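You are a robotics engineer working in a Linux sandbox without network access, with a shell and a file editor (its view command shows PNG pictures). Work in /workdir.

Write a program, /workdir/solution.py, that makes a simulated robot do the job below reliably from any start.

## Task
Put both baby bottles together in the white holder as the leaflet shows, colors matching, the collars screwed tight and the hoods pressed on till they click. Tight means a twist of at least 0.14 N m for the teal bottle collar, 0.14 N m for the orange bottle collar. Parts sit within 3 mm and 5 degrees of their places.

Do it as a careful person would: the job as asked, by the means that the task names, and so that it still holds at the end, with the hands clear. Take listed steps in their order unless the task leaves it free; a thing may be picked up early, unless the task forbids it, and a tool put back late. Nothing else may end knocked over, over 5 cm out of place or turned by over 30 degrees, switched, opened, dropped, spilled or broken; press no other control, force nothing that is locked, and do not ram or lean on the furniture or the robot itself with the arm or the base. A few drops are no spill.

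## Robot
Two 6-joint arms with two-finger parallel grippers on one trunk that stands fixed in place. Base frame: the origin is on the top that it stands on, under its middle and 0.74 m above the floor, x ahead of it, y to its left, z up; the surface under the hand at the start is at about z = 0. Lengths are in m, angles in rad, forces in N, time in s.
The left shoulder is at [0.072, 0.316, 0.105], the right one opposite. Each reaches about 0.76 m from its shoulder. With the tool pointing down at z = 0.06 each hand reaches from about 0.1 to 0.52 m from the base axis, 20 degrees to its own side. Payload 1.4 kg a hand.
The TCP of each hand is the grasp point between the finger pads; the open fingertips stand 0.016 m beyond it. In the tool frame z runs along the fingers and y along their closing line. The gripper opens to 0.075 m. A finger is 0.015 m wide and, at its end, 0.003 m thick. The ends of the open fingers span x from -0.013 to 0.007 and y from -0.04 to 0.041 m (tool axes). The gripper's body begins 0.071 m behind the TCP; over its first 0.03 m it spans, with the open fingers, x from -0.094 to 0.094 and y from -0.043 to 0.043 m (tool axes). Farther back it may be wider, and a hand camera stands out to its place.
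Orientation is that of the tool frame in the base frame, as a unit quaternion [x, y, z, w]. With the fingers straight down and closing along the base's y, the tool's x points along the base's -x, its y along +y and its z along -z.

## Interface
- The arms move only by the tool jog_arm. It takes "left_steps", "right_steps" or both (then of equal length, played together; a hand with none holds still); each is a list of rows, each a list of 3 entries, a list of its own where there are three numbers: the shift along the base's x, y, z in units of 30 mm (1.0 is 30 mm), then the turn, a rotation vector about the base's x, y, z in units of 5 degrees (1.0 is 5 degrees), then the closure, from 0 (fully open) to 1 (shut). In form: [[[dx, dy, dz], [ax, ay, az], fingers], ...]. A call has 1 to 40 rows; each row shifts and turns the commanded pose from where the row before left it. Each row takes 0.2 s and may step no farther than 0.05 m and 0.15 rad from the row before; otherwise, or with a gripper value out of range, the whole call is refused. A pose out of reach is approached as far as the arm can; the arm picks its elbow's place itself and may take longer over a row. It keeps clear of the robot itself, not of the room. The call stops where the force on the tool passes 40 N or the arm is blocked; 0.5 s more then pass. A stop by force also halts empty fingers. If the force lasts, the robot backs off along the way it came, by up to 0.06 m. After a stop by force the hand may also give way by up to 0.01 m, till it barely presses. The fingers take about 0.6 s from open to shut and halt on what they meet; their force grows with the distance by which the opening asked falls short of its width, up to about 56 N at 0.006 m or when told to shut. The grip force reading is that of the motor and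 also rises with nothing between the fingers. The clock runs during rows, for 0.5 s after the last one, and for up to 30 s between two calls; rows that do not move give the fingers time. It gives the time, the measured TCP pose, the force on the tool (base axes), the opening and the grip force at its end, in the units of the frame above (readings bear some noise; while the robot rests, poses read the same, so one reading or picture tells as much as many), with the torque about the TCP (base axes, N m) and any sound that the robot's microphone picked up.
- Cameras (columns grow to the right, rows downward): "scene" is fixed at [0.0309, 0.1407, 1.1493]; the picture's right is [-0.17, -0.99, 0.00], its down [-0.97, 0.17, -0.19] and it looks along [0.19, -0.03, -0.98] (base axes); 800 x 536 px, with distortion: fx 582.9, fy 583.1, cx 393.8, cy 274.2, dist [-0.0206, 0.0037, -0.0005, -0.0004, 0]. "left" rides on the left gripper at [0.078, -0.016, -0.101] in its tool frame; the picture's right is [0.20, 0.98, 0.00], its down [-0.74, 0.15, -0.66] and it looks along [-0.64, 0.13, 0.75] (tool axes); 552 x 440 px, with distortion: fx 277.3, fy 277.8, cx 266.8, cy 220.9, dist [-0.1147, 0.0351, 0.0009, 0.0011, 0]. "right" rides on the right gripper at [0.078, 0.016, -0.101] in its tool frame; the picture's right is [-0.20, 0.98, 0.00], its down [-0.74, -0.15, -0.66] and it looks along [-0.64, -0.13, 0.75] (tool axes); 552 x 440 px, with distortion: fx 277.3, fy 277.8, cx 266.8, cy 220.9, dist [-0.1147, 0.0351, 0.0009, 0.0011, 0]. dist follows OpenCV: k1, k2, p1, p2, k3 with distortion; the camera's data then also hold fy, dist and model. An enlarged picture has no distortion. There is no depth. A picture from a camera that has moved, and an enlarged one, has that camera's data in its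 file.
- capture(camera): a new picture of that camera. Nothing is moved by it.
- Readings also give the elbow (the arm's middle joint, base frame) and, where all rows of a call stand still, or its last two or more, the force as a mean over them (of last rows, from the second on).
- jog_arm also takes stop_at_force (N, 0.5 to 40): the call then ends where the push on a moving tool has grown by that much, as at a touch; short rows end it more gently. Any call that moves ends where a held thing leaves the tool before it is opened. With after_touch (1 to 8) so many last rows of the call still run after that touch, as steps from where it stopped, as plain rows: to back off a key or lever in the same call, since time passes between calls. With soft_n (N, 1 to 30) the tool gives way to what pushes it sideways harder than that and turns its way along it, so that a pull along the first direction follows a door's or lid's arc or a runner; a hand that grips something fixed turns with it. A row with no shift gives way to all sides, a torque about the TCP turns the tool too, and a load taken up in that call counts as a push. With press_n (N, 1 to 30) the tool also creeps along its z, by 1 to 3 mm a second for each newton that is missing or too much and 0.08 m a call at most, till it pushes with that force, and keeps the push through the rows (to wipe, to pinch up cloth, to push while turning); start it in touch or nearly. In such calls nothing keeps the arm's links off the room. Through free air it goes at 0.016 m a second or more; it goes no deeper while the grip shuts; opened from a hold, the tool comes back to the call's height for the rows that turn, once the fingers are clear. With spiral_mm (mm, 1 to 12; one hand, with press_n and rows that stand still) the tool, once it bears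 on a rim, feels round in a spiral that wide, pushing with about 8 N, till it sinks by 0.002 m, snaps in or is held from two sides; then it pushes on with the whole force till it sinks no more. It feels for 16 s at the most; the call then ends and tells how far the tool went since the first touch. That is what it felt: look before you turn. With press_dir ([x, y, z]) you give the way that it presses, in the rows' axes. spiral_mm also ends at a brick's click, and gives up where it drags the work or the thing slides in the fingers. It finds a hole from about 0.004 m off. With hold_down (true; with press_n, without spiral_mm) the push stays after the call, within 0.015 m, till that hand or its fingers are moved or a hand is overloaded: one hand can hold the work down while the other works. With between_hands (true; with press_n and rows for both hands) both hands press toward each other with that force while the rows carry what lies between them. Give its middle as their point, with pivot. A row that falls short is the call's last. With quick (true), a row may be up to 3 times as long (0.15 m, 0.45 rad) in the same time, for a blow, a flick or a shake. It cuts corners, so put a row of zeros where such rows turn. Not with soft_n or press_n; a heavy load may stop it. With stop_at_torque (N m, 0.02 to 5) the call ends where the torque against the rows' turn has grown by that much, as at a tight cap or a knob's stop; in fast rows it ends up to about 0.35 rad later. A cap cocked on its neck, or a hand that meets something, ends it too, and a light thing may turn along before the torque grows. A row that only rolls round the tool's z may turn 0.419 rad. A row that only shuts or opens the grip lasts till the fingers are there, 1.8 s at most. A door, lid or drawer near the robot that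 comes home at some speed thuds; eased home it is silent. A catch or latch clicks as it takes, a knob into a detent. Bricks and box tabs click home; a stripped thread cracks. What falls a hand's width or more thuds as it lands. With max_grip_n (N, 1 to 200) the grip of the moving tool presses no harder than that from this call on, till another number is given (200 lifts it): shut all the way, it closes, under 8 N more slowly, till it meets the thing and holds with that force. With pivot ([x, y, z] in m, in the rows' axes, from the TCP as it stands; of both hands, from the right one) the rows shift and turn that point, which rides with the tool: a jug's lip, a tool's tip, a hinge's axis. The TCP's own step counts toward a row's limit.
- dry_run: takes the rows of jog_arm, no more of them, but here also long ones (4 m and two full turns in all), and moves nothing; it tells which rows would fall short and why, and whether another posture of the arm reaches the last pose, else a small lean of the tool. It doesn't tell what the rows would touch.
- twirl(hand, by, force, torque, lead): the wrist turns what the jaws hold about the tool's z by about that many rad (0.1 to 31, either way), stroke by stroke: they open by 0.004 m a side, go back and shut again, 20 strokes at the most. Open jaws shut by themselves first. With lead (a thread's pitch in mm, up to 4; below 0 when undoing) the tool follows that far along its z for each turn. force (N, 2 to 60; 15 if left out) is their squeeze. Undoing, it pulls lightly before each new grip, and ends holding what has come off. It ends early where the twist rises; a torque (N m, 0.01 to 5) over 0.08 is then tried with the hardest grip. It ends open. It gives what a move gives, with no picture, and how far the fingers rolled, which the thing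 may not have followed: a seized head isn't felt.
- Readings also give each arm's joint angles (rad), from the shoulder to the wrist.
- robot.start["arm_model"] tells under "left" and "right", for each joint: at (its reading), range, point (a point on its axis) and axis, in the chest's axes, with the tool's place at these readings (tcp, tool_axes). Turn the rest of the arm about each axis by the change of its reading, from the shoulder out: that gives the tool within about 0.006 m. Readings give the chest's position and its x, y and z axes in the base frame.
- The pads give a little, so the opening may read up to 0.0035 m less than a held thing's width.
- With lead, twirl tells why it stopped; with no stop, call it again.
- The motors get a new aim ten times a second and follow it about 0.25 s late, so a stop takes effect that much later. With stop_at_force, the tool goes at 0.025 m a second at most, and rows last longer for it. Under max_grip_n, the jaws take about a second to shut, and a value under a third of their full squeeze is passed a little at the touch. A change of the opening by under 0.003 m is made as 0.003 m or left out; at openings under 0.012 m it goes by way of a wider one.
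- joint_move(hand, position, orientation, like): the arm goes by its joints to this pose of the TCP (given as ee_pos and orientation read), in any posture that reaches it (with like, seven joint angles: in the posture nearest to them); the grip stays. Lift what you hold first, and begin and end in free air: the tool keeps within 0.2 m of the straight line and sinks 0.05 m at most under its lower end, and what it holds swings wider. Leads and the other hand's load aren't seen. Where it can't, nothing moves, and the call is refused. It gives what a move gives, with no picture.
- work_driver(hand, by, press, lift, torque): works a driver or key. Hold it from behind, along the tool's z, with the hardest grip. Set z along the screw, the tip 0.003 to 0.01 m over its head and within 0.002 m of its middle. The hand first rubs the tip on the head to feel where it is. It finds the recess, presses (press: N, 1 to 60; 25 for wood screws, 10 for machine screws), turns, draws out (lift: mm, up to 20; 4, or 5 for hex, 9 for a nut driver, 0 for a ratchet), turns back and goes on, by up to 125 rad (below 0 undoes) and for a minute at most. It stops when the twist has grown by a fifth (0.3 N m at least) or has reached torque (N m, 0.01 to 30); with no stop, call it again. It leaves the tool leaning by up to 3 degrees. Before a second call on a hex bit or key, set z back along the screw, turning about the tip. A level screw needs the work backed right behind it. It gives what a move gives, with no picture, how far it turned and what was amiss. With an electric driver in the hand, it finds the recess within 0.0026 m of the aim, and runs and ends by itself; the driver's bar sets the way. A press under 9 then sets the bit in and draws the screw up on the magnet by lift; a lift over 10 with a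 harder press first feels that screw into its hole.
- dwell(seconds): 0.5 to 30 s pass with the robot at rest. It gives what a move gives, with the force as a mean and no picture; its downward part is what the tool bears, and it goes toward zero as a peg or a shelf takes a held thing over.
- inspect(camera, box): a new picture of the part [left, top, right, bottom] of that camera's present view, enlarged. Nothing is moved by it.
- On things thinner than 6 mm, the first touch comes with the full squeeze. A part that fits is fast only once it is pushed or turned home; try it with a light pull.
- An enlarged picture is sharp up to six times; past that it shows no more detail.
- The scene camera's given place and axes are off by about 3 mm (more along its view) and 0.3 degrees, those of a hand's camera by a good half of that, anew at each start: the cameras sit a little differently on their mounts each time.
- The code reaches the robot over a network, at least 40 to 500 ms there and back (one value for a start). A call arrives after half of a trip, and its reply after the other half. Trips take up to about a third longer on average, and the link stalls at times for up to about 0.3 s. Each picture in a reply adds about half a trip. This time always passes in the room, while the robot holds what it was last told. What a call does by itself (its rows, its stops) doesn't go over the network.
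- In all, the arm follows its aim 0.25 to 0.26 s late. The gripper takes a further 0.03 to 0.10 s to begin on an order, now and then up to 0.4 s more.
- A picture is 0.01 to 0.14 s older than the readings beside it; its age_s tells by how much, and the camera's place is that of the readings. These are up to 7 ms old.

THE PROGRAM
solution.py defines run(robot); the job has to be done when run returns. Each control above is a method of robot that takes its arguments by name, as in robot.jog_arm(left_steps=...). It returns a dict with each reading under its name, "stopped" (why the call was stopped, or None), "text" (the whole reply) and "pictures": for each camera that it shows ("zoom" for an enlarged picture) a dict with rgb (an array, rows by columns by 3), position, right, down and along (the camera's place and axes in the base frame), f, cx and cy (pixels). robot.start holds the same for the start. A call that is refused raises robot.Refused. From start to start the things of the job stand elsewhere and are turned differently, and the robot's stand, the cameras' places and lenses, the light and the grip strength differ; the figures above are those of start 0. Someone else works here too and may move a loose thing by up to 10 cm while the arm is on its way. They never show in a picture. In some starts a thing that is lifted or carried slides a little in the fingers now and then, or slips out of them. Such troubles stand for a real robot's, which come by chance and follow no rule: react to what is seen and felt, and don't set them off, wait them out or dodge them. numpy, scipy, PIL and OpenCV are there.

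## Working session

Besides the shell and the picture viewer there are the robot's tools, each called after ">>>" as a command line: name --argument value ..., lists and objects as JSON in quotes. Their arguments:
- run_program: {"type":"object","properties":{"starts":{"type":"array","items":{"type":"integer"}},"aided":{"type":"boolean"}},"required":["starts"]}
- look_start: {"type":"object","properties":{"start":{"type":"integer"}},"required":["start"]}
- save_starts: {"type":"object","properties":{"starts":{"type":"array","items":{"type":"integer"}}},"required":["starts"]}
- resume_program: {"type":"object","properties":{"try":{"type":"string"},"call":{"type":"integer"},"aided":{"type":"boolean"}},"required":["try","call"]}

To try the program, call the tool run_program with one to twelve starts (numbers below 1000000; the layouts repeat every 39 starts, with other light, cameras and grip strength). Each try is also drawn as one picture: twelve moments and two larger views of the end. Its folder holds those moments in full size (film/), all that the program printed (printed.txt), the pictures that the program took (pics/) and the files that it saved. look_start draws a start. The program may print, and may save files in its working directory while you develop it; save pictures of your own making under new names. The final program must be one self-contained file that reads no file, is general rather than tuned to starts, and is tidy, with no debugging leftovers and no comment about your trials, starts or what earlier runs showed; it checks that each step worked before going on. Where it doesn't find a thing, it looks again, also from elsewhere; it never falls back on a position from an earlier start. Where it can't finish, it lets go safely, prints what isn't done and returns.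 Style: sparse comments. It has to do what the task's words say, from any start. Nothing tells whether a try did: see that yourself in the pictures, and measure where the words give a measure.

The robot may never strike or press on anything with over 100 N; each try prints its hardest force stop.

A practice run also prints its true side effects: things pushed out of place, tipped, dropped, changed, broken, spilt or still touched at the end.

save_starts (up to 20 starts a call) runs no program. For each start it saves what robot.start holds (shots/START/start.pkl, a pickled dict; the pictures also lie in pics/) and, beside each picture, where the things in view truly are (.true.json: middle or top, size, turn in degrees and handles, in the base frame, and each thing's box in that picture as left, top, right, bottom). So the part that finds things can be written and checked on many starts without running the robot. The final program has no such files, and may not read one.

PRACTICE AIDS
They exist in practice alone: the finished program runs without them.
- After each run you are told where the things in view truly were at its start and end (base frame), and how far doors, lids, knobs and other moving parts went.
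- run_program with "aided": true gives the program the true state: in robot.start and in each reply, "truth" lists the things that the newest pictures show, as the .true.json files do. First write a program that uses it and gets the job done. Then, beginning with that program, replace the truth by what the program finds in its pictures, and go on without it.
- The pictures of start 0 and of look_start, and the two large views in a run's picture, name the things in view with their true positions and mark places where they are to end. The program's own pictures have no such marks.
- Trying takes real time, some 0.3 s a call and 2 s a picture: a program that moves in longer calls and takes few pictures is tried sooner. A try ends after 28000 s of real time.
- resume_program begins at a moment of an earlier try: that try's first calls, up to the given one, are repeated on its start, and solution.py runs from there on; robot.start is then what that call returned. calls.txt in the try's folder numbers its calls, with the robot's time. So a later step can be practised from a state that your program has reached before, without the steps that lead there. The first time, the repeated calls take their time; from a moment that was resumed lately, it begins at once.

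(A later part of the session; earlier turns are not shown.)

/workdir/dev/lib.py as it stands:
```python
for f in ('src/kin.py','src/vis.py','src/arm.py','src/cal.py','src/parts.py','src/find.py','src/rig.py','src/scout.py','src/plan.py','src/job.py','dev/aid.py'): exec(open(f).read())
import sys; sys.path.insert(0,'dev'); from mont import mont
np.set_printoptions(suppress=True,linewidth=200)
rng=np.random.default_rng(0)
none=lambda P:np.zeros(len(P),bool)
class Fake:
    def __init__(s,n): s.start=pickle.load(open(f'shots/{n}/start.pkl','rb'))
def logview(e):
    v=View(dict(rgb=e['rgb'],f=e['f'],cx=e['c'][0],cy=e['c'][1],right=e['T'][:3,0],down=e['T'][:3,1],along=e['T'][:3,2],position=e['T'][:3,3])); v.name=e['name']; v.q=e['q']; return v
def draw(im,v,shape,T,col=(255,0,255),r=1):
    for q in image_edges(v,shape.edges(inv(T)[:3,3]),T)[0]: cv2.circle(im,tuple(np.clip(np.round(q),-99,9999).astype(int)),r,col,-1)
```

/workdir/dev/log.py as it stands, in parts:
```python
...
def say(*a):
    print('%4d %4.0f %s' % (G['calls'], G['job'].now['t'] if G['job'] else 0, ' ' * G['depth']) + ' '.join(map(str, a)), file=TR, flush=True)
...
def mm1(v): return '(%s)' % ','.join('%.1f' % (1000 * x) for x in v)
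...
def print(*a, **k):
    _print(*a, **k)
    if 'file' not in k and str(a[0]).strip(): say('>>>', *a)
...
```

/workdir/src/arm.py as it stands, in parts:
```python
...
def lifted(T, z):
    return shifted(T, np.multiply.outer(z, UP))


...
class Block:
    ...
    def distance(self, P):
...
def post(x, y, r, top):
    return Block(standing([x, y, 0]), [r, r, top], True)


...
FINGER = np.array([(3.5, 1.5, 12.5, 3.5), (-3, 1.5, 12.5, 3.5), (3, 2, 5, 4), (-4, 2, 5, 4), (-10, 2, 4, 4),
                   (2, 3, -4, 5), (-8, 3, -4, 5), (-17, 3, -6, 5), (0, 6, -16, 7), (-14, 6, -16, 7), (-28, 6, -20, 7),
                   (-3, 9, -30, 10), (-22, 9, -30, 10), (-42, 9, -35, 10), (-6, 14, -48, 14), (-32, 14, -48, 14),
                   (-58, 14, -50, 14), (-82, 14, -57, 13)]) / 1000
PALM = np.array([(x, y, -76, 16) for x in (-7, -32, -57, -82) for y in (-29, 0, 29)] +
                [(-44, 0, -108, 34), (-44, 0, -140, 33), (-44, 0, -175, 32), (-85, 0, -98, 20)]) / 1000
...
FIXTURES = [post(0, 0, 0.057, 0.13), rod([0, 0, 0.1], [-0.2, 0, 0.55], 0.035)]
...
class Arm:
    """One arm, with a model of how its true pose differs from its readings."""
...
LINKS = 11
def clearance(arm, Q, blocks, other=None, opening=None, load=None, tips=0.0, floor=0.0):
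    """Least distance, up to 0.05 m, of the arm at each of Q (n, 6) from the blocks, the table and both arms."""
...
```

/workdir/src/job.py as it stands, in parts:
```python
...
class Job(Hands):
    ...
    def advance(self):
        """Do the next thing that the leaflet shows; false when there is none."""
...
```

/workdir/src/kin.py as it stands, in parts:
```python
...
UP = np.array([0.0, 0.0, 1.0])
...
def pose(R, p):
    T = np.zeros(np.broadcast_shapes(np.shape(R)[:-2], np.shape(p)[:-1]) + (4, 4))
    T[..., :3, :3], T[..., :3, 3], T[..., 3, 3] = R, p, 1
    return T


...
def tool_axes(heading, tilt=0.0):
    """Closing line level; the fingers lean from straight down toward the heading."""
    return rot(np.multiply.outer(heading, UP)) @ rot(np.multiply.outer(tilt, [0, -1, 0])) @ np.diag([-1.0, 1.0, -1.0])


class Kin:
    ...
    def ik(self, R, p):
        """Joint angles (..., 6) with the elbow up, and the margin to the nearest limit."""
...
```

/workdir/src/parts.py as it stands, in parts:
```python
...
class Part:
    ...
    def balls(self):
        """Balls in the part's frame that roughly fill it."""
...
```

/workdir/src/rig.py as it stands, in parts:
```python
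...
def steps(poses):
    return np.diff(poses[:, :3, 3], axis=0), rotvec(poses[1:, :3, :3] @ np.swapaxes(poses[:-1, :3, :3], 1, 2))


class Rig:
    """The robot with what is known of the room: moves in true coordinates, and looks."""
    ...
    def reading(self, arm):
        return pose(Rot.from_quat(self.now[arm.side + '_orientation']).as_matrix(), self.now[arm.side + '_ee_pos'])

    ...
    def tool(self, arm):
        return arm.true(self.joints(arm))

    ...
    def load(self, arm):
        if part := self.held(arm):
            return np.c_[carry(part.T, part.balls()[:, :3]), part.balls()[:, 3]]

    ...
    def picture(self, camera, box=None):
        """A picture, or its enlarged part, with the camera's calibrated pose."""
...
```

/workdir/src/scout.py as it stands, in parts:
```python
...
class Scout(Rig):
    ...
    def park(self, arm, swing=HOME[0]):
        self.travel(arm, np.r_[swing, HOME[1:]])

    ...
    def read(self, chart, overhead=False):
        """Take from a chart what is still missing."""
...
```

>>> run_program --starts '[39,43]' --aided true

```text
start 39: the program ran to its end; ended at 420 s after 241 calls; force stops 0; side effects: none; picture: runs/022_start39/film.png
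truly, at the start (base frame, m): bottle holder middle [0.385, 0.137, 0.016], turned -107.0 degrees; tall baby bottle middle [0.329, 0.425, 0.07], turned -85.0 degrees; long vent tube middle [0.214, 0.253, 0.013], turned -54.0 degrees; wide teat middle [0.504, 0.487, 0.019], turned 59.0 degrees; short baby bottle middle [0.224, 0.384, 0.045], turned 131.0 degrees; short vent tube middle [0.462, 0.589, 0.017], turned 135.0 degrees; wide teat middle [0.141, 0.14, 0.019], turned -16.0 degrees; teal bottle collar middle [0.219, 0.049, 0.01], turned 161.0 degrees; teal bottle hood middle [0.256, -0.176, 0.024], turned -146.0 degrees; orange bottle collar middle [0.241, -0.085, 0.01], turned -75.0 degrees; orange bottle hood middle [0.434, -0.045, 0.024], turned 85.0 degrees; pink button rim middle [0.315, -0.34, 0.012], turned -90.0 degrees; orange button rim middle [0.385, -0.41, 0.012], turned -90.0 degrees; red button rim middle [0.315, -0.41, 0.012], turned -90.0 degrees; blue button rim middle [0.245, -0.34, 0.012], turned -90.0 degrees; green button rim middle [0.385, -0.48, 0.012], turned -90.0 degrees
truly, at the end (base frame, m): bottle holder middle [0.385, 0.137, 0.016], turned -107.0 degrees; tall baby bottle middle [0.4, 0.186, 0.076], turned -125.0 degrees; long vent tube middle [0.214, 0.253, 0.013], turned -54.0 degrees; wide teat middle [0.504, 0.487, 0.019], turned 59.0 degrees; short baby bottle middle [0.369, 0.087, 0.051], turned 11.0 degrees; short vent tube middle [0.462, 0.589, 0.017], turned 135.0 degrees; wide teat middle [0.141, 0.14, 0.019], turned -16.0 degrees; teal bottle collar middle [0.219, 0.049, 0.01], turned 161.0 degrees; teal bottle hood middle [0.256, -0.176, 0.024], turned -146.0 degrees; orange bottle collar middle [0.241, -0.085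, 0.01], turned -75.0 degrees; orange bottle hood middle [0.434, -0.045, 0.024], turned 85.0 degrees; yellow button rim middle [0.245, -0.48, 0.012], turned -90.0 degrees; purple button rim middle [0.245, -0.41, 0.012], turned -90.0 degrees; teal button rim middle [0.315, -0.48, 0.012], turned -90.0 degrees; red button rim middle [0.315, -0.41, 0.012], turned -90.0 degrees; blue button rim middle [0.245, -0.34, 0.012], turned -90.0 degrees

start 43: the program ran to its end; ended at 1575 s after 792 calls; force stops 0; side effects: none; picture: runs/022_start43/film.png
truly, at the start (base frame, m): bottle holder middle [0.183, -0.102, 0.016], turned -8.0 degrees; tall baby bottle middle [0.364, 0.331, 0.07], turned 124.0 degrees; long vent tube middle [0.379, -0.069, 0.013], turned 63.0 degrees; wide teat middle [0.285, 0.054, 0.019], turned -6.0 degrees; short baby bottle middle [0.165, 0.089, 0.045], turned 66.0 degrees; short vent tube middle [0.207, 0.236, 0.013], turned -40.0 degrees; wide teat middle [0.252, 0.131, 0.019], turned 94.0 degrees; teal bottle collar middle [0.341, -0.266, 0.01], turned 100.0 degrees; teal bottle hood middle [0.428, -0.231, 0.024], turned -33.0 degrees; orange bottle collar middle [0.117, -0.466, 0.01], turned -91.0 degrees; orange bottle hood middle [0.501, -0.417, 0.024], turned 67.0 degrees; drying stand middle [0.41, 0.135, 0.023], turned -90.0 degrees; leaflet middle [0.593, -0.074, 0.133], turned -89.0 degrees; pink button rim middle [0.315, -0.64, 0.012], turned -90.0 degrees; blue button rim middle [0.245, -0.64, 0.012], turned -90.0 degrees; orange button rim middle [0.385, -0.71, 0.012], turned -90.0 degrees
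truly, at the end (base frame, m): bottle holder middle [0.183, -0.103, 0.016], turned -9.0 degrees; tall baby bottle middle [0.13, -0.094, 0.076], turned 120.0 degrees; long vent tube middle [0.13, -0.094, 0.087], turned 116.0 degrees; short baby bottle middle [0.234, -0.112, 0.051], turned 44.0 degrees; short vent tube middle [0.234, -0.111, 0.062], turned 21.0 degrees; teal bottle collar middle [0.13, -0.094, 0.145], turned -163.0 degrees; teal bottle hood middle [0.13, -0.094, 0.17], turned -58.0 degrees; orange bottle collar middle [0.234, -0.112, 0.095], turned 82.0 degrees; orange bottle hood middle [0.234, -0.112, 0.12], turned 157.0 degrees; blue button rim middle [0.245, -0.64, 0.012], turned -90.0 degrees; pink button rim middle [0.315, -0.64, 0.012], turned -90.0 degrees; purple button rim middle [0.245, -0.71, 0.012], turned -90.0 degrees; red button rim middle [0.315, -0.71, 0.012], turned -90.0 degrees; orange button rim middle [0.385, -0.71, 0.012], turned -90.0 degrees
```

```bash
cd /workdir && ./tr 022_start39 . 220 | sed -n '/plan tall vent/,$p' | head -9;  ./tr 022_start39 '>>>'; echo; ./tr 022_start43 '>>>|!!|lower N|stiff|sweep|screw|press|  -> .* [0-9.]+ ' 170;  ./tr 022_start43 . 170 | sed -n '/screw/,$p' | head -42 | tr '\n' ' ' | sed 's/  */ /g; s/twist_felt . //g' 
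```

```text
 144  245 plan tall vent _
 144  245  -> 1.09 L 1.40 None
 144  245 take L tall vent 1.40
 148  254  see tall vent v48 l Y  q1.00/0.72 (214,255,13) t83 err(0,2,0) T83
 154  262  lower N (-0.2,-0.2,14.0) [-1.  0. -1.]  [ 1.07 -0.55  2.56  1.14  1.62 -1.5 ]
 154  262 >>> Trouble: the fingers do not get round the tall vent
 156  264 survey
 159  273  holder v50 s Y  q0.99/0.72 s0 (385,139) err(-0,2)
 160  273 plan short vent _
 154  262 >>> Trouble: the fingers do not get round the tall vent
 171  292 >>> Trouble: the fingers do not get round the tall vent
 188  323 >>> Trouble: the fingers do not get round the tall vent
 206  354 >>> Trouble: the fingers do not get round the tall vent
 224  385 >>> Trouble: the fingers do not get round the tall vent
 240  414 >>> Trouble: the fingers do not get round the tall vent
 241  420 >>> Not done: the short vent is not on the orange side; the teat is not on the orange side; the orange collar is not on the orange side; the orange hood is not on the orange side; the tall v

  82  191  -> 1.31 R 0.35 None
 115  239  -> 1.31 L 0.35 None
 150  289  -> 1.27 L 1.05 None
 208  379  -> 1.26 R 1.05 None
 240  433  -> 1.32 L 0.70 None
 272  485  -> 1.32 L 0.70 None
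 299  530  -> 1.29 R 0.52 None
 317  564  !! stopped in row 13 (right hand): the held thing left the tool; the commanded pose is now the measured one None
 317  564 >>> Trouble: the orange collar slipped out
 349  619  -> 1.29 R 0.52 None
 381  670 screw orange-stack
 381  670  sweep orange-stack orange collar (228,-107,82)
 381  670   -> L 0.17 [17]
 544 1032  -> 1.31 R 0.52 None
 574 1079 screw teal-stack
 574 1079  sweep teal-stack teal collar (123,-89,132)
 574 1079   -> R 0.17 [33]
 702 1436  -> 1.31 R 0.70 None
 732 1483 press orange-stack
 732 1483  stiffest orange-stack orange hood
 732 1483   -> R 0.09 0.79
 744 1500  !! None snap
 747 1504  -> 1.31 R 0.70 None
 777 1549 press teal-stack
 777 1549  stiffest teal-stack teal hood
 777 1549   -> R 0.09 1.22
 788 1564  !! None snap
 792 1574 >>> Both bottles are together.
 381 670 screw orange-stack 381 670 sweep orange-stack orange collar (228,-107,82) 381 670 -> L 0.17 [17] 386 682 see orange-stack v106 l Y q0.78/0.83 q0.78/0.83 (227,-108,50) t0 err(-8,1,-1) T0 389 689 390 691 -> -0.01 393 697 shut 54.7 395 704 396 705 -> 0.05 401 715 shut 54.7 403 722 404 723 -> 0.02 408 732 shut 53.6 410 739 411 740 -> 0.04 418 752 shut 54.7 420 759 421 760 -> 0.08 428 772 shut 54.7 430 779 431 780 -> 0.06 436 790 shut 53.6 438 797 439 798 -> 0.05 444 809 shut 54.7 446 816 447 817 -> 0.04 452 827 shut 54.7 454 834 455 835 -> 0.05 460 845 shut 53.6 462 852 463 853 -> 0.08 468 863 shut 54.7 470 870 471 871 -> 0.11 476 881 shut 54.4 478 888 479 889 -> 0.12 483 898 shut 54.0 485 905 486 907 -> 0.13 
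```

```bash
cd /workdir && ./tr 022_start43 . 170 | sed -n '/screw/,$p' | grep -E 'screw|-> -?0\.[0-9]+$' | awk '{printf "%s ", $NF}'; echo;  ./tr 022_start43 . 170 | sed -n '/take L teat/,/take R teal collar/p' | grep -vE 'twist|shut 5[34]|-> -?0\.[0-9]+$|plan' | head -64 | cut -c11-; python - <<'EOF'
import cv2
a=cv2.imread('/workdir/runs/022_start39/film.png'); print(a.shape)
import os; print(sorted(os.listdir('/workdir/runs/022_start39/film')))
EOF
```

```text
orange-stack -0.01 0.05 0.02 0.04 0.08 0.06 0.05 0.04 0.05 0.08 0.11 0.12 0.13 0.13 0.08 0.18 0.17 0.15 0.31 teal-stack 0.01 0.08 0.07 0.09 0.06 0.15 0.23 0.22 0.22 0.18 0.20 0.21 0.20 0.24 
take L teat 0.70
 see teat v69 l Y  q0.88/1.00 (277,54,19) t0 err(-8,0,-0) T0
 lower Y (-0.0,-0.3,-0.9) [0. 2. 1.]  
 shut 27.4
 see teat v71 l Y  q0.67/0.87 q0.65/0.91 (277,54,71) t1 err(-8,0,0) T0 in(-0.2,0.1,6.6) -40
place L teat orange-stack
 see teat v72 l Y  q0.73/0.91 q0.75/0.95 (225,-107,144) t0 err(-8,2,-1) T0 in(0.1,0.1,6.5) -41
 see orange-stack v72 l Y  q0.77/0.77 q0.76/0.77 (227,-106,50) t0 err(-8,3,-1) T0
 see teat v73 l Y  q0.76/0.89 q0.75/0.95 (228,-106,131) t0 err(-7,1,-0) T1 in(0.3,0.1,6.2) -41
 see orange-stack v73 l Y  q0.70/0.69 q0.72/0.69 (227,-106,51) t0 err(-8,3,0) T0
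 lower Y (0.2,-0.4,1.7) [-2.  2.  0.]  
sits L teat orange-stack
 see orange-stack v74 l Y  q0.73/0.28 q0.71/0.28 (226,-107,51) t0 err(-9,2,0) T0
 see teat v74 l Y  q0.80/1.00 q0.78/1.00 (227,-106,118) t0 err(-9,2,-0) T0
 -> Y
 -> 1.32 L 0.70 None
take L teat 0.70
 see teat v75 l Y  q0.83/1.00 q0.79/1.00 (244,130,19) t0 err(-8,-1,-0) T0
 lower Y (-0.4,0.1,-0.2) [-0.  1.  1.]  
 shut 27.4
 see teat v77 l Y  q0.61/0.87 q0.74/0.81 (246,133,71) t4 err(-6,2,0) T0 in(-2.3,0.4,8.9) -44
place L teat teal-stack
 see teat v78 l Y  q0.74/0.90 q0.75/0.92 (124,-91,193) t1 err(-8,1,-1) T5 in(-1.0,0.1,8.7) -44
 see teal-stack v78 l Y  q0.86/0.66 (125,-90,75) t0 err(-8,3,-1) T0
 see teat v79 l Y  q0.73/0.89 q0.73/0.89 (126,-89,180) t0 err(-7,1,-1) T3 in(-0.4,0.0,8.2) -43
 see teal-stack v79 l Y  q0.81/0.63 q0.81/0.63 (125,-90,76) t0 err(-8,3,0) T0
 lower Y (-0.7,-0.9,1.4) [ 2. -1.  2.]  
sits L teat teal-stack
 see teal-stack v80 l Y  q0.73/0.23 q0.79/0.23 (124,-91,77) t0 err(-9,2,1) T0
 see teat v80 l Y  q0.72/1.00 q0.75/1.00 (125,-90,168) t0 err(-8,2,0) T0
 -> Y
 -> 1.29 R 0.52 None
take R orange collar 0.52
 see orange collar v81 r Y  q0.61/1.00 q0.59/1.00 (110,-474,8) t1 err(-7,-8,-2) T0
 lower Y (0.3,0.0,1.3) [-1.  5.  9.]  
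 shut 55.1
 see orange collar v83 r Y  q0.49/0.91 q0.45/0.91 (108,-474,39) t3 err(-8,-8,-4) T0 in(0.2,-0.4,11.4) -32
place R orange collar orange-stack
 !! stopped in row 13 (right hand): the held thing left the tool; the commanded pose is now the measured one None
>>> Trouble: the orange collar slipped out
survey
 holder v84 s Y  q0.99/0.79 s0 (176,-100) err(-7,2)
 overview
  read chart7 1s h1.00 l0.94 s0.95 others 11 missing: ['orange collar'] guess: ['orange collar(361,-692)']
  read chart8 1s h1.00 l0.94 s0.95 others 11 missing: ['orange collar'] guess: ['orange collar(361,-691)']
 peer (361,-691,0)
  read chart9 1s h1.00 l0.94 s0.95 others 11 missing: ['orange collar'] guess: ['orange collar(352,-704)']
 peer (210,-439,0)
  read chart10 0s h1.00 l0.94 s0.95 others 11 missing: [] guess: []
   + orange collar (196,-436,10) t0 err(-4,-4,0) T0
 -> 1.29 R 0.52 None
take R orange collar 0.52
 see orange collar v100 r Y  q0.71/1.00 q0.70/1.00 (192,-438,9) t0 err(-8,-6,-1) T0
 lower Y (-0.1,0.0,2.0) [ 0.  1. 10.]  
 see orange collar v102 r Y  q0.73/0.90 q0.72/0.90 (195,-440,42) t1 err(-9,-7,-1) T1 in(-0.2,-0.2,9.9) -30
place R orange collar orange-stack
 see orange collar v103 r Y  q0.65/0.90 q0.63/0.90 (226,-106,160) t2 err(-6,2,-2) T1 in(-0.1,-0.6,11.3) -32
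 see orange-stack v103 r Y  q0.77/0.74 q0.77/0.73 (227,-106,51) t0 err(-8,3,0) T0
 see orange collar v104 r Y  q0.69/0.90 q0.66/0.90 (228,-106,124) t1 err(-6,2,-2) T1 in(-0.4,-0.6,12.1) -33
 see orange-stack v104 r Y  q0.69/0.66 q0.72/0.66 (228,-107,51) t0 err(-7,2,0) T0
 lower Y (4.9,2.1,3.5) [0. 1. 5.]  [ 1.03 -0.45  2.25  0.7   1.87  0.39]
sits R orange collar orange-stack
 see orange-stack v105 r Y  q0.80/0.54 q0.81/0.54 (228,-107,51) t0 err(-7,2,0) T0
 see orange collar v105 r Y  q0.81/0.81 q0.82/0.81 (229,-107,101) t1 err(-6,2,-0) T0
(1000, 1280, 3)
['00_0s.png', '01_28s.png', '02_46s.png', '03_70s.png', '04_99s.png', '05_133s.png', '06_168s.png', '07_198s.png', '08_245s.png', '09_304s.png', '10_356s.png', '11_420s.png']
```

```bash
cd /workdir && cat > dev/e12.py <<'EOF'


_j = Rig.jog
def _jog(self, arm, *a, **k):
    r = _j(self, arm, *a, **k)
    say(self.now['text'].split('\nt:')[0][:160].replace('\n', '|'), mm1(self.tool(arm)[:3, 3]), np.round(self.now[arm.side + '_force']))
    return r
Rig.jog = _jog
def _work(self):
    try: self.advance()
    except Trouble as e: print(e)
    self.picture('scene', [250, 200, 450, 420]); self.picture('left')
Job.work = _work
EOF
./res 022_start39 144 dev/e12.py
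```

```text
(no output)
```

>>> resume_program --try "022_start39" --call 144 --aided true

```text
start 39: the program ran to its end; ended at 264 s after 14 calls; force stops 0; side effects: none; picture: runs/023_start39/film.png
truly, at the start (base frame, m): bottle holder middle [0.385, 0.137, 0.016], turned -107.0 degrees; tall baby bottle middle [0.329, 0.425, 0.07], turned -85.0 degrees; long vent tube middle [0.214, 0.253, 0.013], turned -54.0 degrees; wide teat middle [0.504, 0.487, 0.019], turned 59.0 degrees; short baby bottle middle [0.224, 0.384, 0.045], turned 131.0 degrees; short vent tube middle [0.462, 0.589, 0.017], turned 135.0 degrees; wide teat middle [0.141, 0.14, 0.019], turned -16.0 degrees; teal bottle collar middle [0.219, 0.049, 0.01], turned 161.0 degrees; teal bottle hood middle [0.256, -0.176, 0.024], turned -146.0 degrees; orange bottle collar middle [0.241, -0.085, 0.01], turned -75.0 degrees; orange bottle hood middle [0.434, -0.045, 0.024], turned 85.0 degrees; pink button rim middle [0.315, -0.34, 0.012], turned -90.0 degrees; orange button rim middle [0.385, -0.41, 0.012], turned -90.0 degrees; red button rim middle [0.315, -0.41, 0.012], turned -90.0 degrees; blue button rim middle [0.245, -0.34, 0.012], turned -90.0 degrees; green button rim middle [0.385, -0.48, 0.012], turned -90.0 degrees
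truly, at the end (base frame, m): bottle holder middle [0.385, 0.137, 0.016], turned -107.0 degrees; tall baby bottle middle [0.4, 0.186, 0.076], turned -125.0 degrees; long vent tube middle [0.214, 0.253, 0.013], turned -54.0 degrees; wide teat middle [0.504, 0.487, 0.019], turned 59.0 degrees; short baby bottle middle [0.369, 0.087, 0.051], turned 11.0 degrees; short vent tube middle [0.462, 0.589, 0.017], turned 135.0 degrees; wide teat middle [0.141, 0.14, 0.019], turned -16.0 degrees; teal bottle collar middle [0.219, 0.049, 0.01], turned 161.0 degrees; teal bottle hood middle [0.256, -0.176, 0.024], turned -146.0 degrees; orange bottle collar middle [0.241, -0.085, 0.01], turned -75.0 degrees; orange bottle hood middle [0.434, -0.045, 0.024], turned 85.0 degrees; yellow button rim middle [0.245, -0.48, 0.012], turned -90.0 degrees; purple button rim middle [0.245, -0.41, 0.012], turned -90.0 degrees; teal button rim middle [0.315, -0.48, 0.012], turned -90.0 degrees; red button rim middle [0.315, -0.41, 0.012], turned -90.0 degrees; drying stand middle [0.41, 0.435, 0.023], turned -90.0 degrees
```

```bash
cd /workdir && ./tr 023_start39 . 250 | tail -12; ./vw 023_start39 2 560 4 5; ls runs/023_start39/v
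```

```text
 145  248  t: 247.5|left_ee_pos: [0.4028, 0.185, 0.1836]|left_orientation: [0.18, 0.967, -0.027, 0.178]|left_force: [0.6, -0.8, 0.0]|left_mean force: [-0.48, 0.06, 0.39]|l (400.0,188.5,181.6) [ 1. -1.  0.]
 146  252  t: 252.5|left_ee_pos: [0.1655, 0.2164, 0.0794]|left_orientation: [0.96, 0.281, 0.023, -0.005]|left_force: [0.8, -0.2, 1.3]|left_torque: [0.03, 0.03, 0.01]|left_ (163.3,222.2,75.5) [ 1. -0.  1.]
 148  254  see tall vent v1 l Y  q1.00/0.72 (214,255,13) t83 err(0,2,0) T83
 150  256  t: 256.3|left_ee_pos: [0.1655, 0.2153, 0.0793]|left_orientation: [0.96, 0.28, 0.023, -0.005]|left_force: [-0.1, 1.2, -0.5]|left_torque: [0.0, 0.02, -0.01]|left_ (163.4,221.1,75.4) [-0.  1. -0.]
 151  258  t: 258.1|left_ee_pos: [0.1658, 0.2154, 0.0448]|left_orientation: [0.96, 0.279, 0.023, -0.006]|left_force: [0.0, -1.3, 1.3]|left_torque: [-0.01, 0.01, 0.03]|left (164.1,221.8,41.0) [ 0. -1.  1.]
 152  259  t: 259.1|left_ee_pos: [0.1655, 0.2142, 0.0396]|left_orientation: [0.96, 0.277, 0.023, -0.005]|left_force: [0.1, 0.7, 1.3]|left_torque: [0.03, 0.02, -0.01]|left_ (163.8,220.7,35.8) [0. 1. 1.]
 153  260  t: 260.1|left_ee_pos: [0.165, 0.2143, 0.0362]|left_orientation: [0.961, 0.276, 0.026, -0.007]|left_force: [1.0, 0.4, 0.8]|left_torque: [0.01, 0.03, -0.03]|left_ (163.4,220.9,32.4) [1. 0. 1.]
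 154  261  t: 261.0|left_ee_pos: [0.165, 0.2143, 0.0361]|left_orientation: [0.961, 0.276, 0.026, -0.007]|left_force: [-0.1, 0.2, 0.8]|left_torque: [0.01, -0.03, 0.0]|left_ (163.4,220.9,32.3) [-0.  0.  1.]
 155  262  t: 262.0|left_ee_pos: [0.1652, 0.2146, 0.0393]|left_orientation: [0.961, 0.276, 0.026, -0.007]|left_force: [1.2, 0.2, -2.6]|left_torque: [-0.06, 0.0, -0.04]|lef (163.6,221.2,35.5) [ 1.  0. -3.]
 155  262  lower N (-0.0,-0.1,11.1) [ 1.  0. -3.]  [ 1.08 -0.55  2.57  1.12  1.62 -1.5 ]
 155  262 >>> the fingers do not get round the tall vent
 158  263 end
001.jpg
002.jpg
003.jpg
004.jpg
state144.bin[ WARN:0@0.011] global loadsave.cpp:275 findDecoder imread_('/workdir/runs/023_start39/v/005.jpg'): can't open/read file: check file path/integrity
Traceback (most recent call last):
  File "/workdir/./vw", line 7, in <module>
    im=cv2.imread('/workdir/runs/%s/v/%s.jpg'%(d,'%03d'%int(a) if a.isdigit() else a)); k=w/max(im.shape[:2])
                                                                                                ^^^^^^^^
AttributeError: 'NoneType' object has no attribute 'shape'
```

```bash
cd /workdir && ./vw 023_start39 2 500 3 4
```

```text
(no output)
```

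View /tmp/m.png

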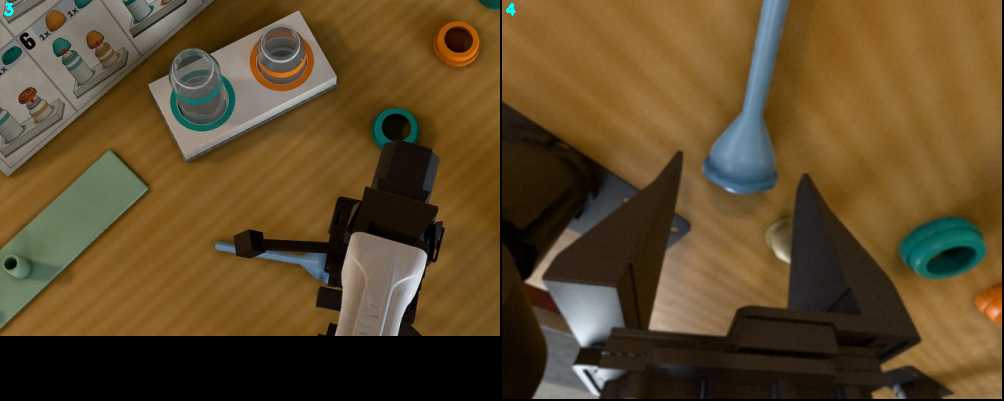

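```bash
cd /workdir && cat > dev/e13.py <<'EOF'


def probe(self, arm, T):
    A = self.reading(arm); H = lifted(T, 0.06)
    s, t = steps(np.array([A, H, T]))
    r = self.robot.dry_run(**{arm.side + '_steps': [[(a / 0.03).tolist(), (np.degrees(b) / 5).tolist(), 0.1] for a, b in zip(s, t)]})
    return r
def _work(self):
    arm = self.arms['left']; self.park(arm); self.park(self.arms['right']); out = []
    R = Rot.from_quat([0.961, 0.276, 0.026, -0.007]).as_matrix()
    r = probe(self, arm, pose(R, [0.165, 0.2143, 0.022])); say(list(r), r['text'][:700])
    u = self.rng.uniform
    while len(out) < 500:
        a, d = u(-2.0, 1.5), u(0.07, 0.24)
        T = pose(tool_axes(a + u(-2.1, 2.1), u(-0.6, 0.8)), [0.06 + d * np.cos(a), 0.3 + d * np.sin(a), u(0.015, 0.16)])
        q, m = arm.kin.ik(T[:3, :3], T[:3, 3])
        if m > 0.03 and arm.kin.ik(T[:3, :3], T[:3, 3] + 0.06 * UP)[1] > 0.03: out.append((T, q, probe(self, arm, T)['text']))
    pickle.dump(out, open('probe.pkl', 'wb'))
Job.work = _work
EOF
./res 022_start39 144 dev/e13.py
```

```text
(no output)
```

>>> resume_program --try "022_start39" --call 144

```text
start 39: the program ran to its end; ended at 386 s after 502 calls; force stops 0; side effects: none; picture: runs/024_start39/film.png
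truly, at the start (base frame, m): bottle holder middle [0.385, 0.137, 0.016], turned -107.0 degrees; tall baby bottle middle [0.329, 0.425, 0.07], turned -85.0 degrees; long vent tube middle [0.214, 0.253, 0.013], turned -54.0 degrees; wide teat middle [0.504, 0.487, 0.019], turned 59.0 degrees; short baby bottle middle [0.224, 0.384, 0.045], turned 131.0 degrees; short vent tube middle [0.462, 0.589, 0.017], turned 135.0 degrees; wide teat middle [0.141, 0.14, 0.019], turned -16.0 degrees; teal bottle collar middle [0.219, 0.049, 0.01], turned 161.0 degrees; teal bottle hood middle [0.256, -0.176, 0.024], turned -146.0 degrees; orange bottle collar middle [0.241, -0.085, 0.01], turned -75.0 degrees; orange bottle hood middle [0.434, -0.045, 0.024], turned 85.0 degrees; pink button rim middle [0.315, -0.34, 0.012], turned -90.0 degrees; orange button rim middle [0.385, -0.41, 0.012], turned -90.0 degrees; red button rim middle [0.315, -0.41, 0.012], turned -90.0 degrees; blue button rim middle [0.245, -0.34, 0.012], turned -90.0 degrees; green button rim middle [0.385, -0.48, 0.012], turned -90.0 degrees
truly, at the end (base frame, m): bottle holder middle [0.385, 0.137, 0.016], turned -107.0 degrees; tall baby bottle middle [0.4, 0.186, 0.076], turned -125.0 degrees; long vent tube middle [0.214, 0.253, 0.013], turned -54.0 degrees; wide teat middle [0.504, 0.487, 0.019], turned 59.0 degrees; short baby bottle middle [0.369, 0.087, 0.051], turned 11.0 degrees; short vent tube middle [0.462, 0.589, 0.017], turned 135.0 degrees; wide teat middle [0.141, 0.14, 0.019], turned -16.0 degrees; teal bottle collar middle [0.219, 0.049, 0.01], turned 161.0 degrees; teal bottle hood middle [0.256, -0.176, 0.024], turned -146.0 degrees; orange bottle collar middle [0.241, -0.085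, 0.01], turned -75.0 degrees; orange bottle hood middle [0.434, -0.045, 0.024], turned 85.0 degrees; yellow button rim middle [0.245, -0.48, 0.012], turned -90.0 degrees; purple button rim middle [0.245, -0.41, 0.012], turned -90.0 degrees; teal button rim middle [0.315, -0.48, 0.012], turned -90.0 degrees; red button rim middle [0.315, -0.41, 0.012], turned -90.0 degrees; blue button rim middle [0.245, -0.34, 0.012], turned -90.0 degrees
```

```bash
cd /workdir && ./tr 024_start39 . 700 | head -5; python - <<'EOF'
import pickle,re,collections
L=pickle.load(open('runs/024_start39/probe.pkl','rb'))
c=collections.Counter(re.sub(r'-?[\d.]+','#',t)[:330] for _,_,t in L)
for k,v in c.most_common(6): print(v,k)
EOF
```

```text
 145  249 ['stopped', 'text', 'left hand would fall short', 'pictures'] left hand would fall short: row 1, 2 (row 1: joint 4 at its end (1 is at the shoulder); short by 0.255 m and 2.129 rad; no clear posture reaches the last pose from here; it does with the tool turned by [0.227, 0.14, 0.017] rad about the base axes)
 145  249 end
258 every row is in reach
70 left hand would fall short: row #, # (row #: joint # at its end (# is at the shoulder); short by # m and # rad; another posture of the arm reaches the last pose)
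39 left hand would fall short: row # (row #: the arm would meet the robot's body; short by # m and # rad; no clear posture reaches the last pose from here; it does with the tool turned by [#, #, #] rad about the base axes)
34 left hand would fall short: row #, # (row #: joint # at its end (# is at the shoulder); short by # m and # rad; no clear posture reaches the last pose from here; it does with the tool turned by [#, #, #] rad about the base axes)
31 left hand would fall short: row #, # (row #: joint # at its end (# is at the shoulder); short by # m and # rad; no clear posture reaches the last pose from here)
22 left hand would fall short: row #, # (row #: the arm would meet the robot's body; short by # m and # rad; no clear posture reaches the last pose from here; it does with the tool turned by [#, #, #] rad about the base axes)
```

```bash
cd /workdir && cat > dev/tq.py <<'EOF'
exec(open('dev/lib.py').read())
L=pickle.load(open('runs/024_start39/probe.pkl','rb'))
arm=Arm('left'); arm.error[:]=0
Q=np.array([q for _,q,_ in L]); bad=np.array(['no clear posture' in t for _,_,t in L])
C,r=arm.balls(Q,0.0675); nf=2*len(FINGER)
hand=slice(LINKS,LINKS+nf+len(PALM)); stalk=slice(LINKS+nf+len(PALM),None)
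def best(name,d):
    ts=np.arange(-.04,.08,.001); err=[((d<t)!=bad).sum() for t in ts]; print(name,'thr %.3f err %d'%(ts[np.argmin(err)],min(err)),'bad max %.3f good min %.3f'%(d[bad].max(),d[~bad].min()),np.sort(d[bad])[-6:].round(3))
print(bad.sum(),len(bad))
cl=clearance(arm,Q,[],None,0.0675,None,0.05); best('now',cl)
for top in(.1,.15,.19):
  P=post(.06,.3,.052,top); D=P.distance(C)-r
  best('hand %.2f'%top,D[:,hand].min(1)); best('all %.2f'%top,D[:,9:].min(1))
M=np.minimum(FIXTURES[0].distance(C)-r,FIXTURES[1].distance(C)-r)
D=post(.06,.3,.052,.15).distance(C)-r
own=np.linalg.norm(C[:,LINKS:,None]-C[:,None,:3],axis=-1)-r[LINKS:,None]-r[:3]
for i in np.argsort(-cl*bad)[:14]: print('%.3f'%cl[i],Q[i].round(2),'hand %.3f stalk %.3f wrist %.3f mast %.3f up %.3f'%(D[i,hand].min(),D[i,stalk].min(),D[i,9:11].min(),M[i].min(),own[i].min()),np.argmin(D[i,LINKS:]),L[i][2][28:75])
EOF
python dev/tq.py
```

```text
156 500
now thr 0.000 err 52 bad max 0.031 good min -0.034 [0.018 0.018 0.02  0.02  0.027 0.031]
hand 0.10 thr 0.028 err 80 bad max 0.150 good min 0.012 [0.136 0.137 0.137 0.138 0.139 0.15 ]
all 0.10 thr 0.024 err 70 bad max 0.139 good min 0.001 [0.12  0.122 0.136 0.137 0.138 0.139]
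hand 0.15 thr 0.027 err 79 bad max 0.138 good min 0.009 [0.126 0.127 0.136 0.136 0.137 0.138]
all 0.15 thr 0.021 err 74 bad max 0.138 good min -0.018 [0.116 0.119 0.126 0.136 0.137 0.138]
hand 0.19 thr 0.027 err 78 bad max 0.138 good min 0.007 [0.125 0.125 0.133 0.136 0.137 0.138]
all 0.19 thr 0.006 err 82 bad max 0.138 good min -0.032 [0.116 0.119 0.125 0.136 0.137 0.138]
0.031 [ 1.45 -0.45  2.38  1.22  1.57  0.65] hand 0.031 stalk 0.046 wrist 0.137 mast 0.040 up 0.051 14 row 1, 2 (row 1: joint 4 at its end (1 is at th
0.027 [ 1.87 -0.53  2.39  1.21  1.43 -1.1 ] hand 0.027 stalk 0.053 wrist 0.133 mast 0.039 up 0.054 32 row 1, 2 (row 1: joint 4 at its end (1 is at th
0.020 [ 1.81 -0.49  2.66  0.81  2.22  1.31] hand 0.052 stalk 0.082 wrist 0.080 mast 0.030 up 0.078 14 row 1, 2 (row 1: joint 4 at its end (1 is at th
0.020 [-0.1  -0.67  2.6   1.04  1.19 -1.14] hand 0.020 stalk 0.032 wrist 0.094 mast 0.196 up 0.063 32 row 2 (row 2: the arm would meet the robot's bo
0.018 [-0.72 -0.55  2.5   1.18  1.25 -1.54] hand 0.018 stalk 0.068 wrist 0.108 mast 0.141 up 0.058 32 row 2 (row 2: the arm would meet the robot's bo
0.018 [ 0.19 -0.44  2.57  1.08  1.41 -1.98] hand 0.018 stalk 0.093 wrist 0.103 mast 0.206 up 0.059 35 row 2 (row 2: the arm would meet the robot's bo
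0.017 [-1.23 -0.57  2.47  1.24  1.07 -1.58] hand 0.017 stalk 0.062 wrist 0.108 mast 0.124 up 0.053 32 row 2 (row 2: the arm would meet the robot's bo
0.016 [-1.66 -0.21  2.46  0.96  1.46  0.97] hand 0.054 stalk 0.101 wrist 0.129 mast 0.213 up 0.090 14 row 2 (row 2: the arm would meet the robot's bo
0.016 [-1.03 -0.78  2.74  0.98  0.96 -1.23] hand 0.016 stalk 0.016 wrist 0.064 mast 0.078 up 0.053 36 row 2 (row 2: the arm would meet the robot's bo
0.015 [-1.28 -0.3   2.6   0.85  1.21  1.53] hand 0.050 stalk 0.110 wrist 0.096 mast 0.193 up 0.086 17 row 2 (row 2: the arm would meet the robot's bo
0.014 [-1.62 -0.42  2.66  1.03  0.83 -1.76] hand 0.024 stalk 0.063 wrist 0.082 mast 0.175 up 0.061 32 row 2 (row 2: the arm would meet the robot's bo
0.014 [ 0.16 -0.37  2.59  1.    1.47  0.88] hand 0.014 stalk 0.061 wrist 0.097 mast 0.129 up 0.066 14 row 1, 2 (row 1: the arm would meet the robot's
0.014 [-1.19 -0.57  2.49  1.24  1.25 -1.64] hand 0.014 stalk 0.066 wrist 0.106 mast 0.125 up 0.050 32 row 2 (row 2: the arm would meet the robot's bo
0.014 [ 1.79 -0.5   2.47  1.1   1.71  1.08] hand 0.030 stalk 0.075 wrist 0.124 mast 0.023 up 0.066 14 row 1, 2 (row 1: joint 4 at its end (1 is at th
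```

```bash
cd /workdir && cat >> dev/tq.py <<'EOF'
print()
dist=lambda b,s=slice(9,None):(b.distance(C)-r)[:,s].min(1)
F=dict(post=dist(FIXTURES[4],slice(LINKS,None)),wpost=dist(FIXTURES[4],slice(9,11)),plate=dist(FIXTURES[5]),foot=dist(FIXTURES[0]),mast=dist(FIXTURES[1]),own=(np.linalg.norm(C[:,LINKS:,None]-C[:,None,:9],axis=-1)-r[LINKS:,None]-r[:9]).min((1,2)),table=(C[...,2]-r)[:,3:].min(1))
X=np.array(list(F.values())).T; best=(1e9,)
for k in range(60):
    t=rng.uniform(-.01,.04,len(F))
    for it in range(4):
        for j in range(len(F)):
            cs=[]
            for v in np.arange(-.02,.05,.001):
                t[j]=v; p=(X<t).any(1); cs.append((3*(bad&~p).sum()+(p&~bad).sum(),v))
            t[j]=min(cs)[1]
    best=min(best,(min(cs)[0],tuple(t.round(3))))
t=np.array(best[1]); p=(X<t).any(1); print(dict(zip(F,t)),'missed',(bad&~p).sum(),'extra',(p&~bad).sum())
for i in np.flatnonzero(bad&~p): print(X[i].round(3),Q[i].round(2),L[i][2][28:75])
EOF
python dev/tq.py | sed -n '/^$/,$p'
```

```text
{'post': np.float64(0.007), 'wpost': np.float64(-0.02), 'plate': np.float64(0.021), 'foot': np.float64(-0.015), 'mast': np.float64(-0.017), 'own': np.float64(-0.013), 'table': np.float64(-0.02)} missed 9 extra 31
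[0.027 0.133 0.037 0.039 0.046 0.022 0.059] [ 1.87 -0.53  2.39  1.21  1.43 -1.1 ] row 1, 2 (row 1: joint 4 at its end (1 is at th
[0.031 0.137 0.035 0.04  0.066 0.022 0.057] [ 1.45 -0.45  2.38  1.22  1.57  0.65] row 1, 2 (row 1: joint 4 at its end (1 is at th
[0.017 0.108 0.041 0.312 0.335 0.022 0.047] [-1.23 -0.57  2.47  1.24  1.07 -1.58] row 2 (row 2: the arm would meet the robot's bo
[0.014 0.097 0.03  0.129 0.154 0.029 0.   ] [ 0.16 -0.37  2.59  1.    1.47  0.88] row 1, 2 (row 1: the arm would meet the robot's
[0.018 0.103 0.058 0.209 0.233 0.026 0.004] [ 0.19 -0.44  2.57  1.08  1.41 -1.98] row 2 (row 2: the arm would meet the robot's bo
[0.02  0.094 0.057 0.21  0.234 0.028 0.022] [-0.1  -0.67  2.6   1.04  1.19 -1.14] row 2 (row 2: the arm would meet the robot's bo
[0.018 0.108 0.042 0.279 0.302 0.023 0.033] [-0.72 -0.55  2.5   1.18  1.25 -1.54] row 2 (row 2: the arm would meet the robot's bo
[0.012 0.101 0.025 0.062 0.079 0.022 0.046] [ 0.8  -0.57  2.52  1.21  1.4   1.49] row 1, 2 (row 1: joint 4 at its end (1 is at th
[0.01  0.09  0.037 0.247 0.272 0.026 0.033] [ 0.11 -0.48  2.61  1.12  1.94 -1.27] row 2 (row 2: the arm would meet the robot's bo
```

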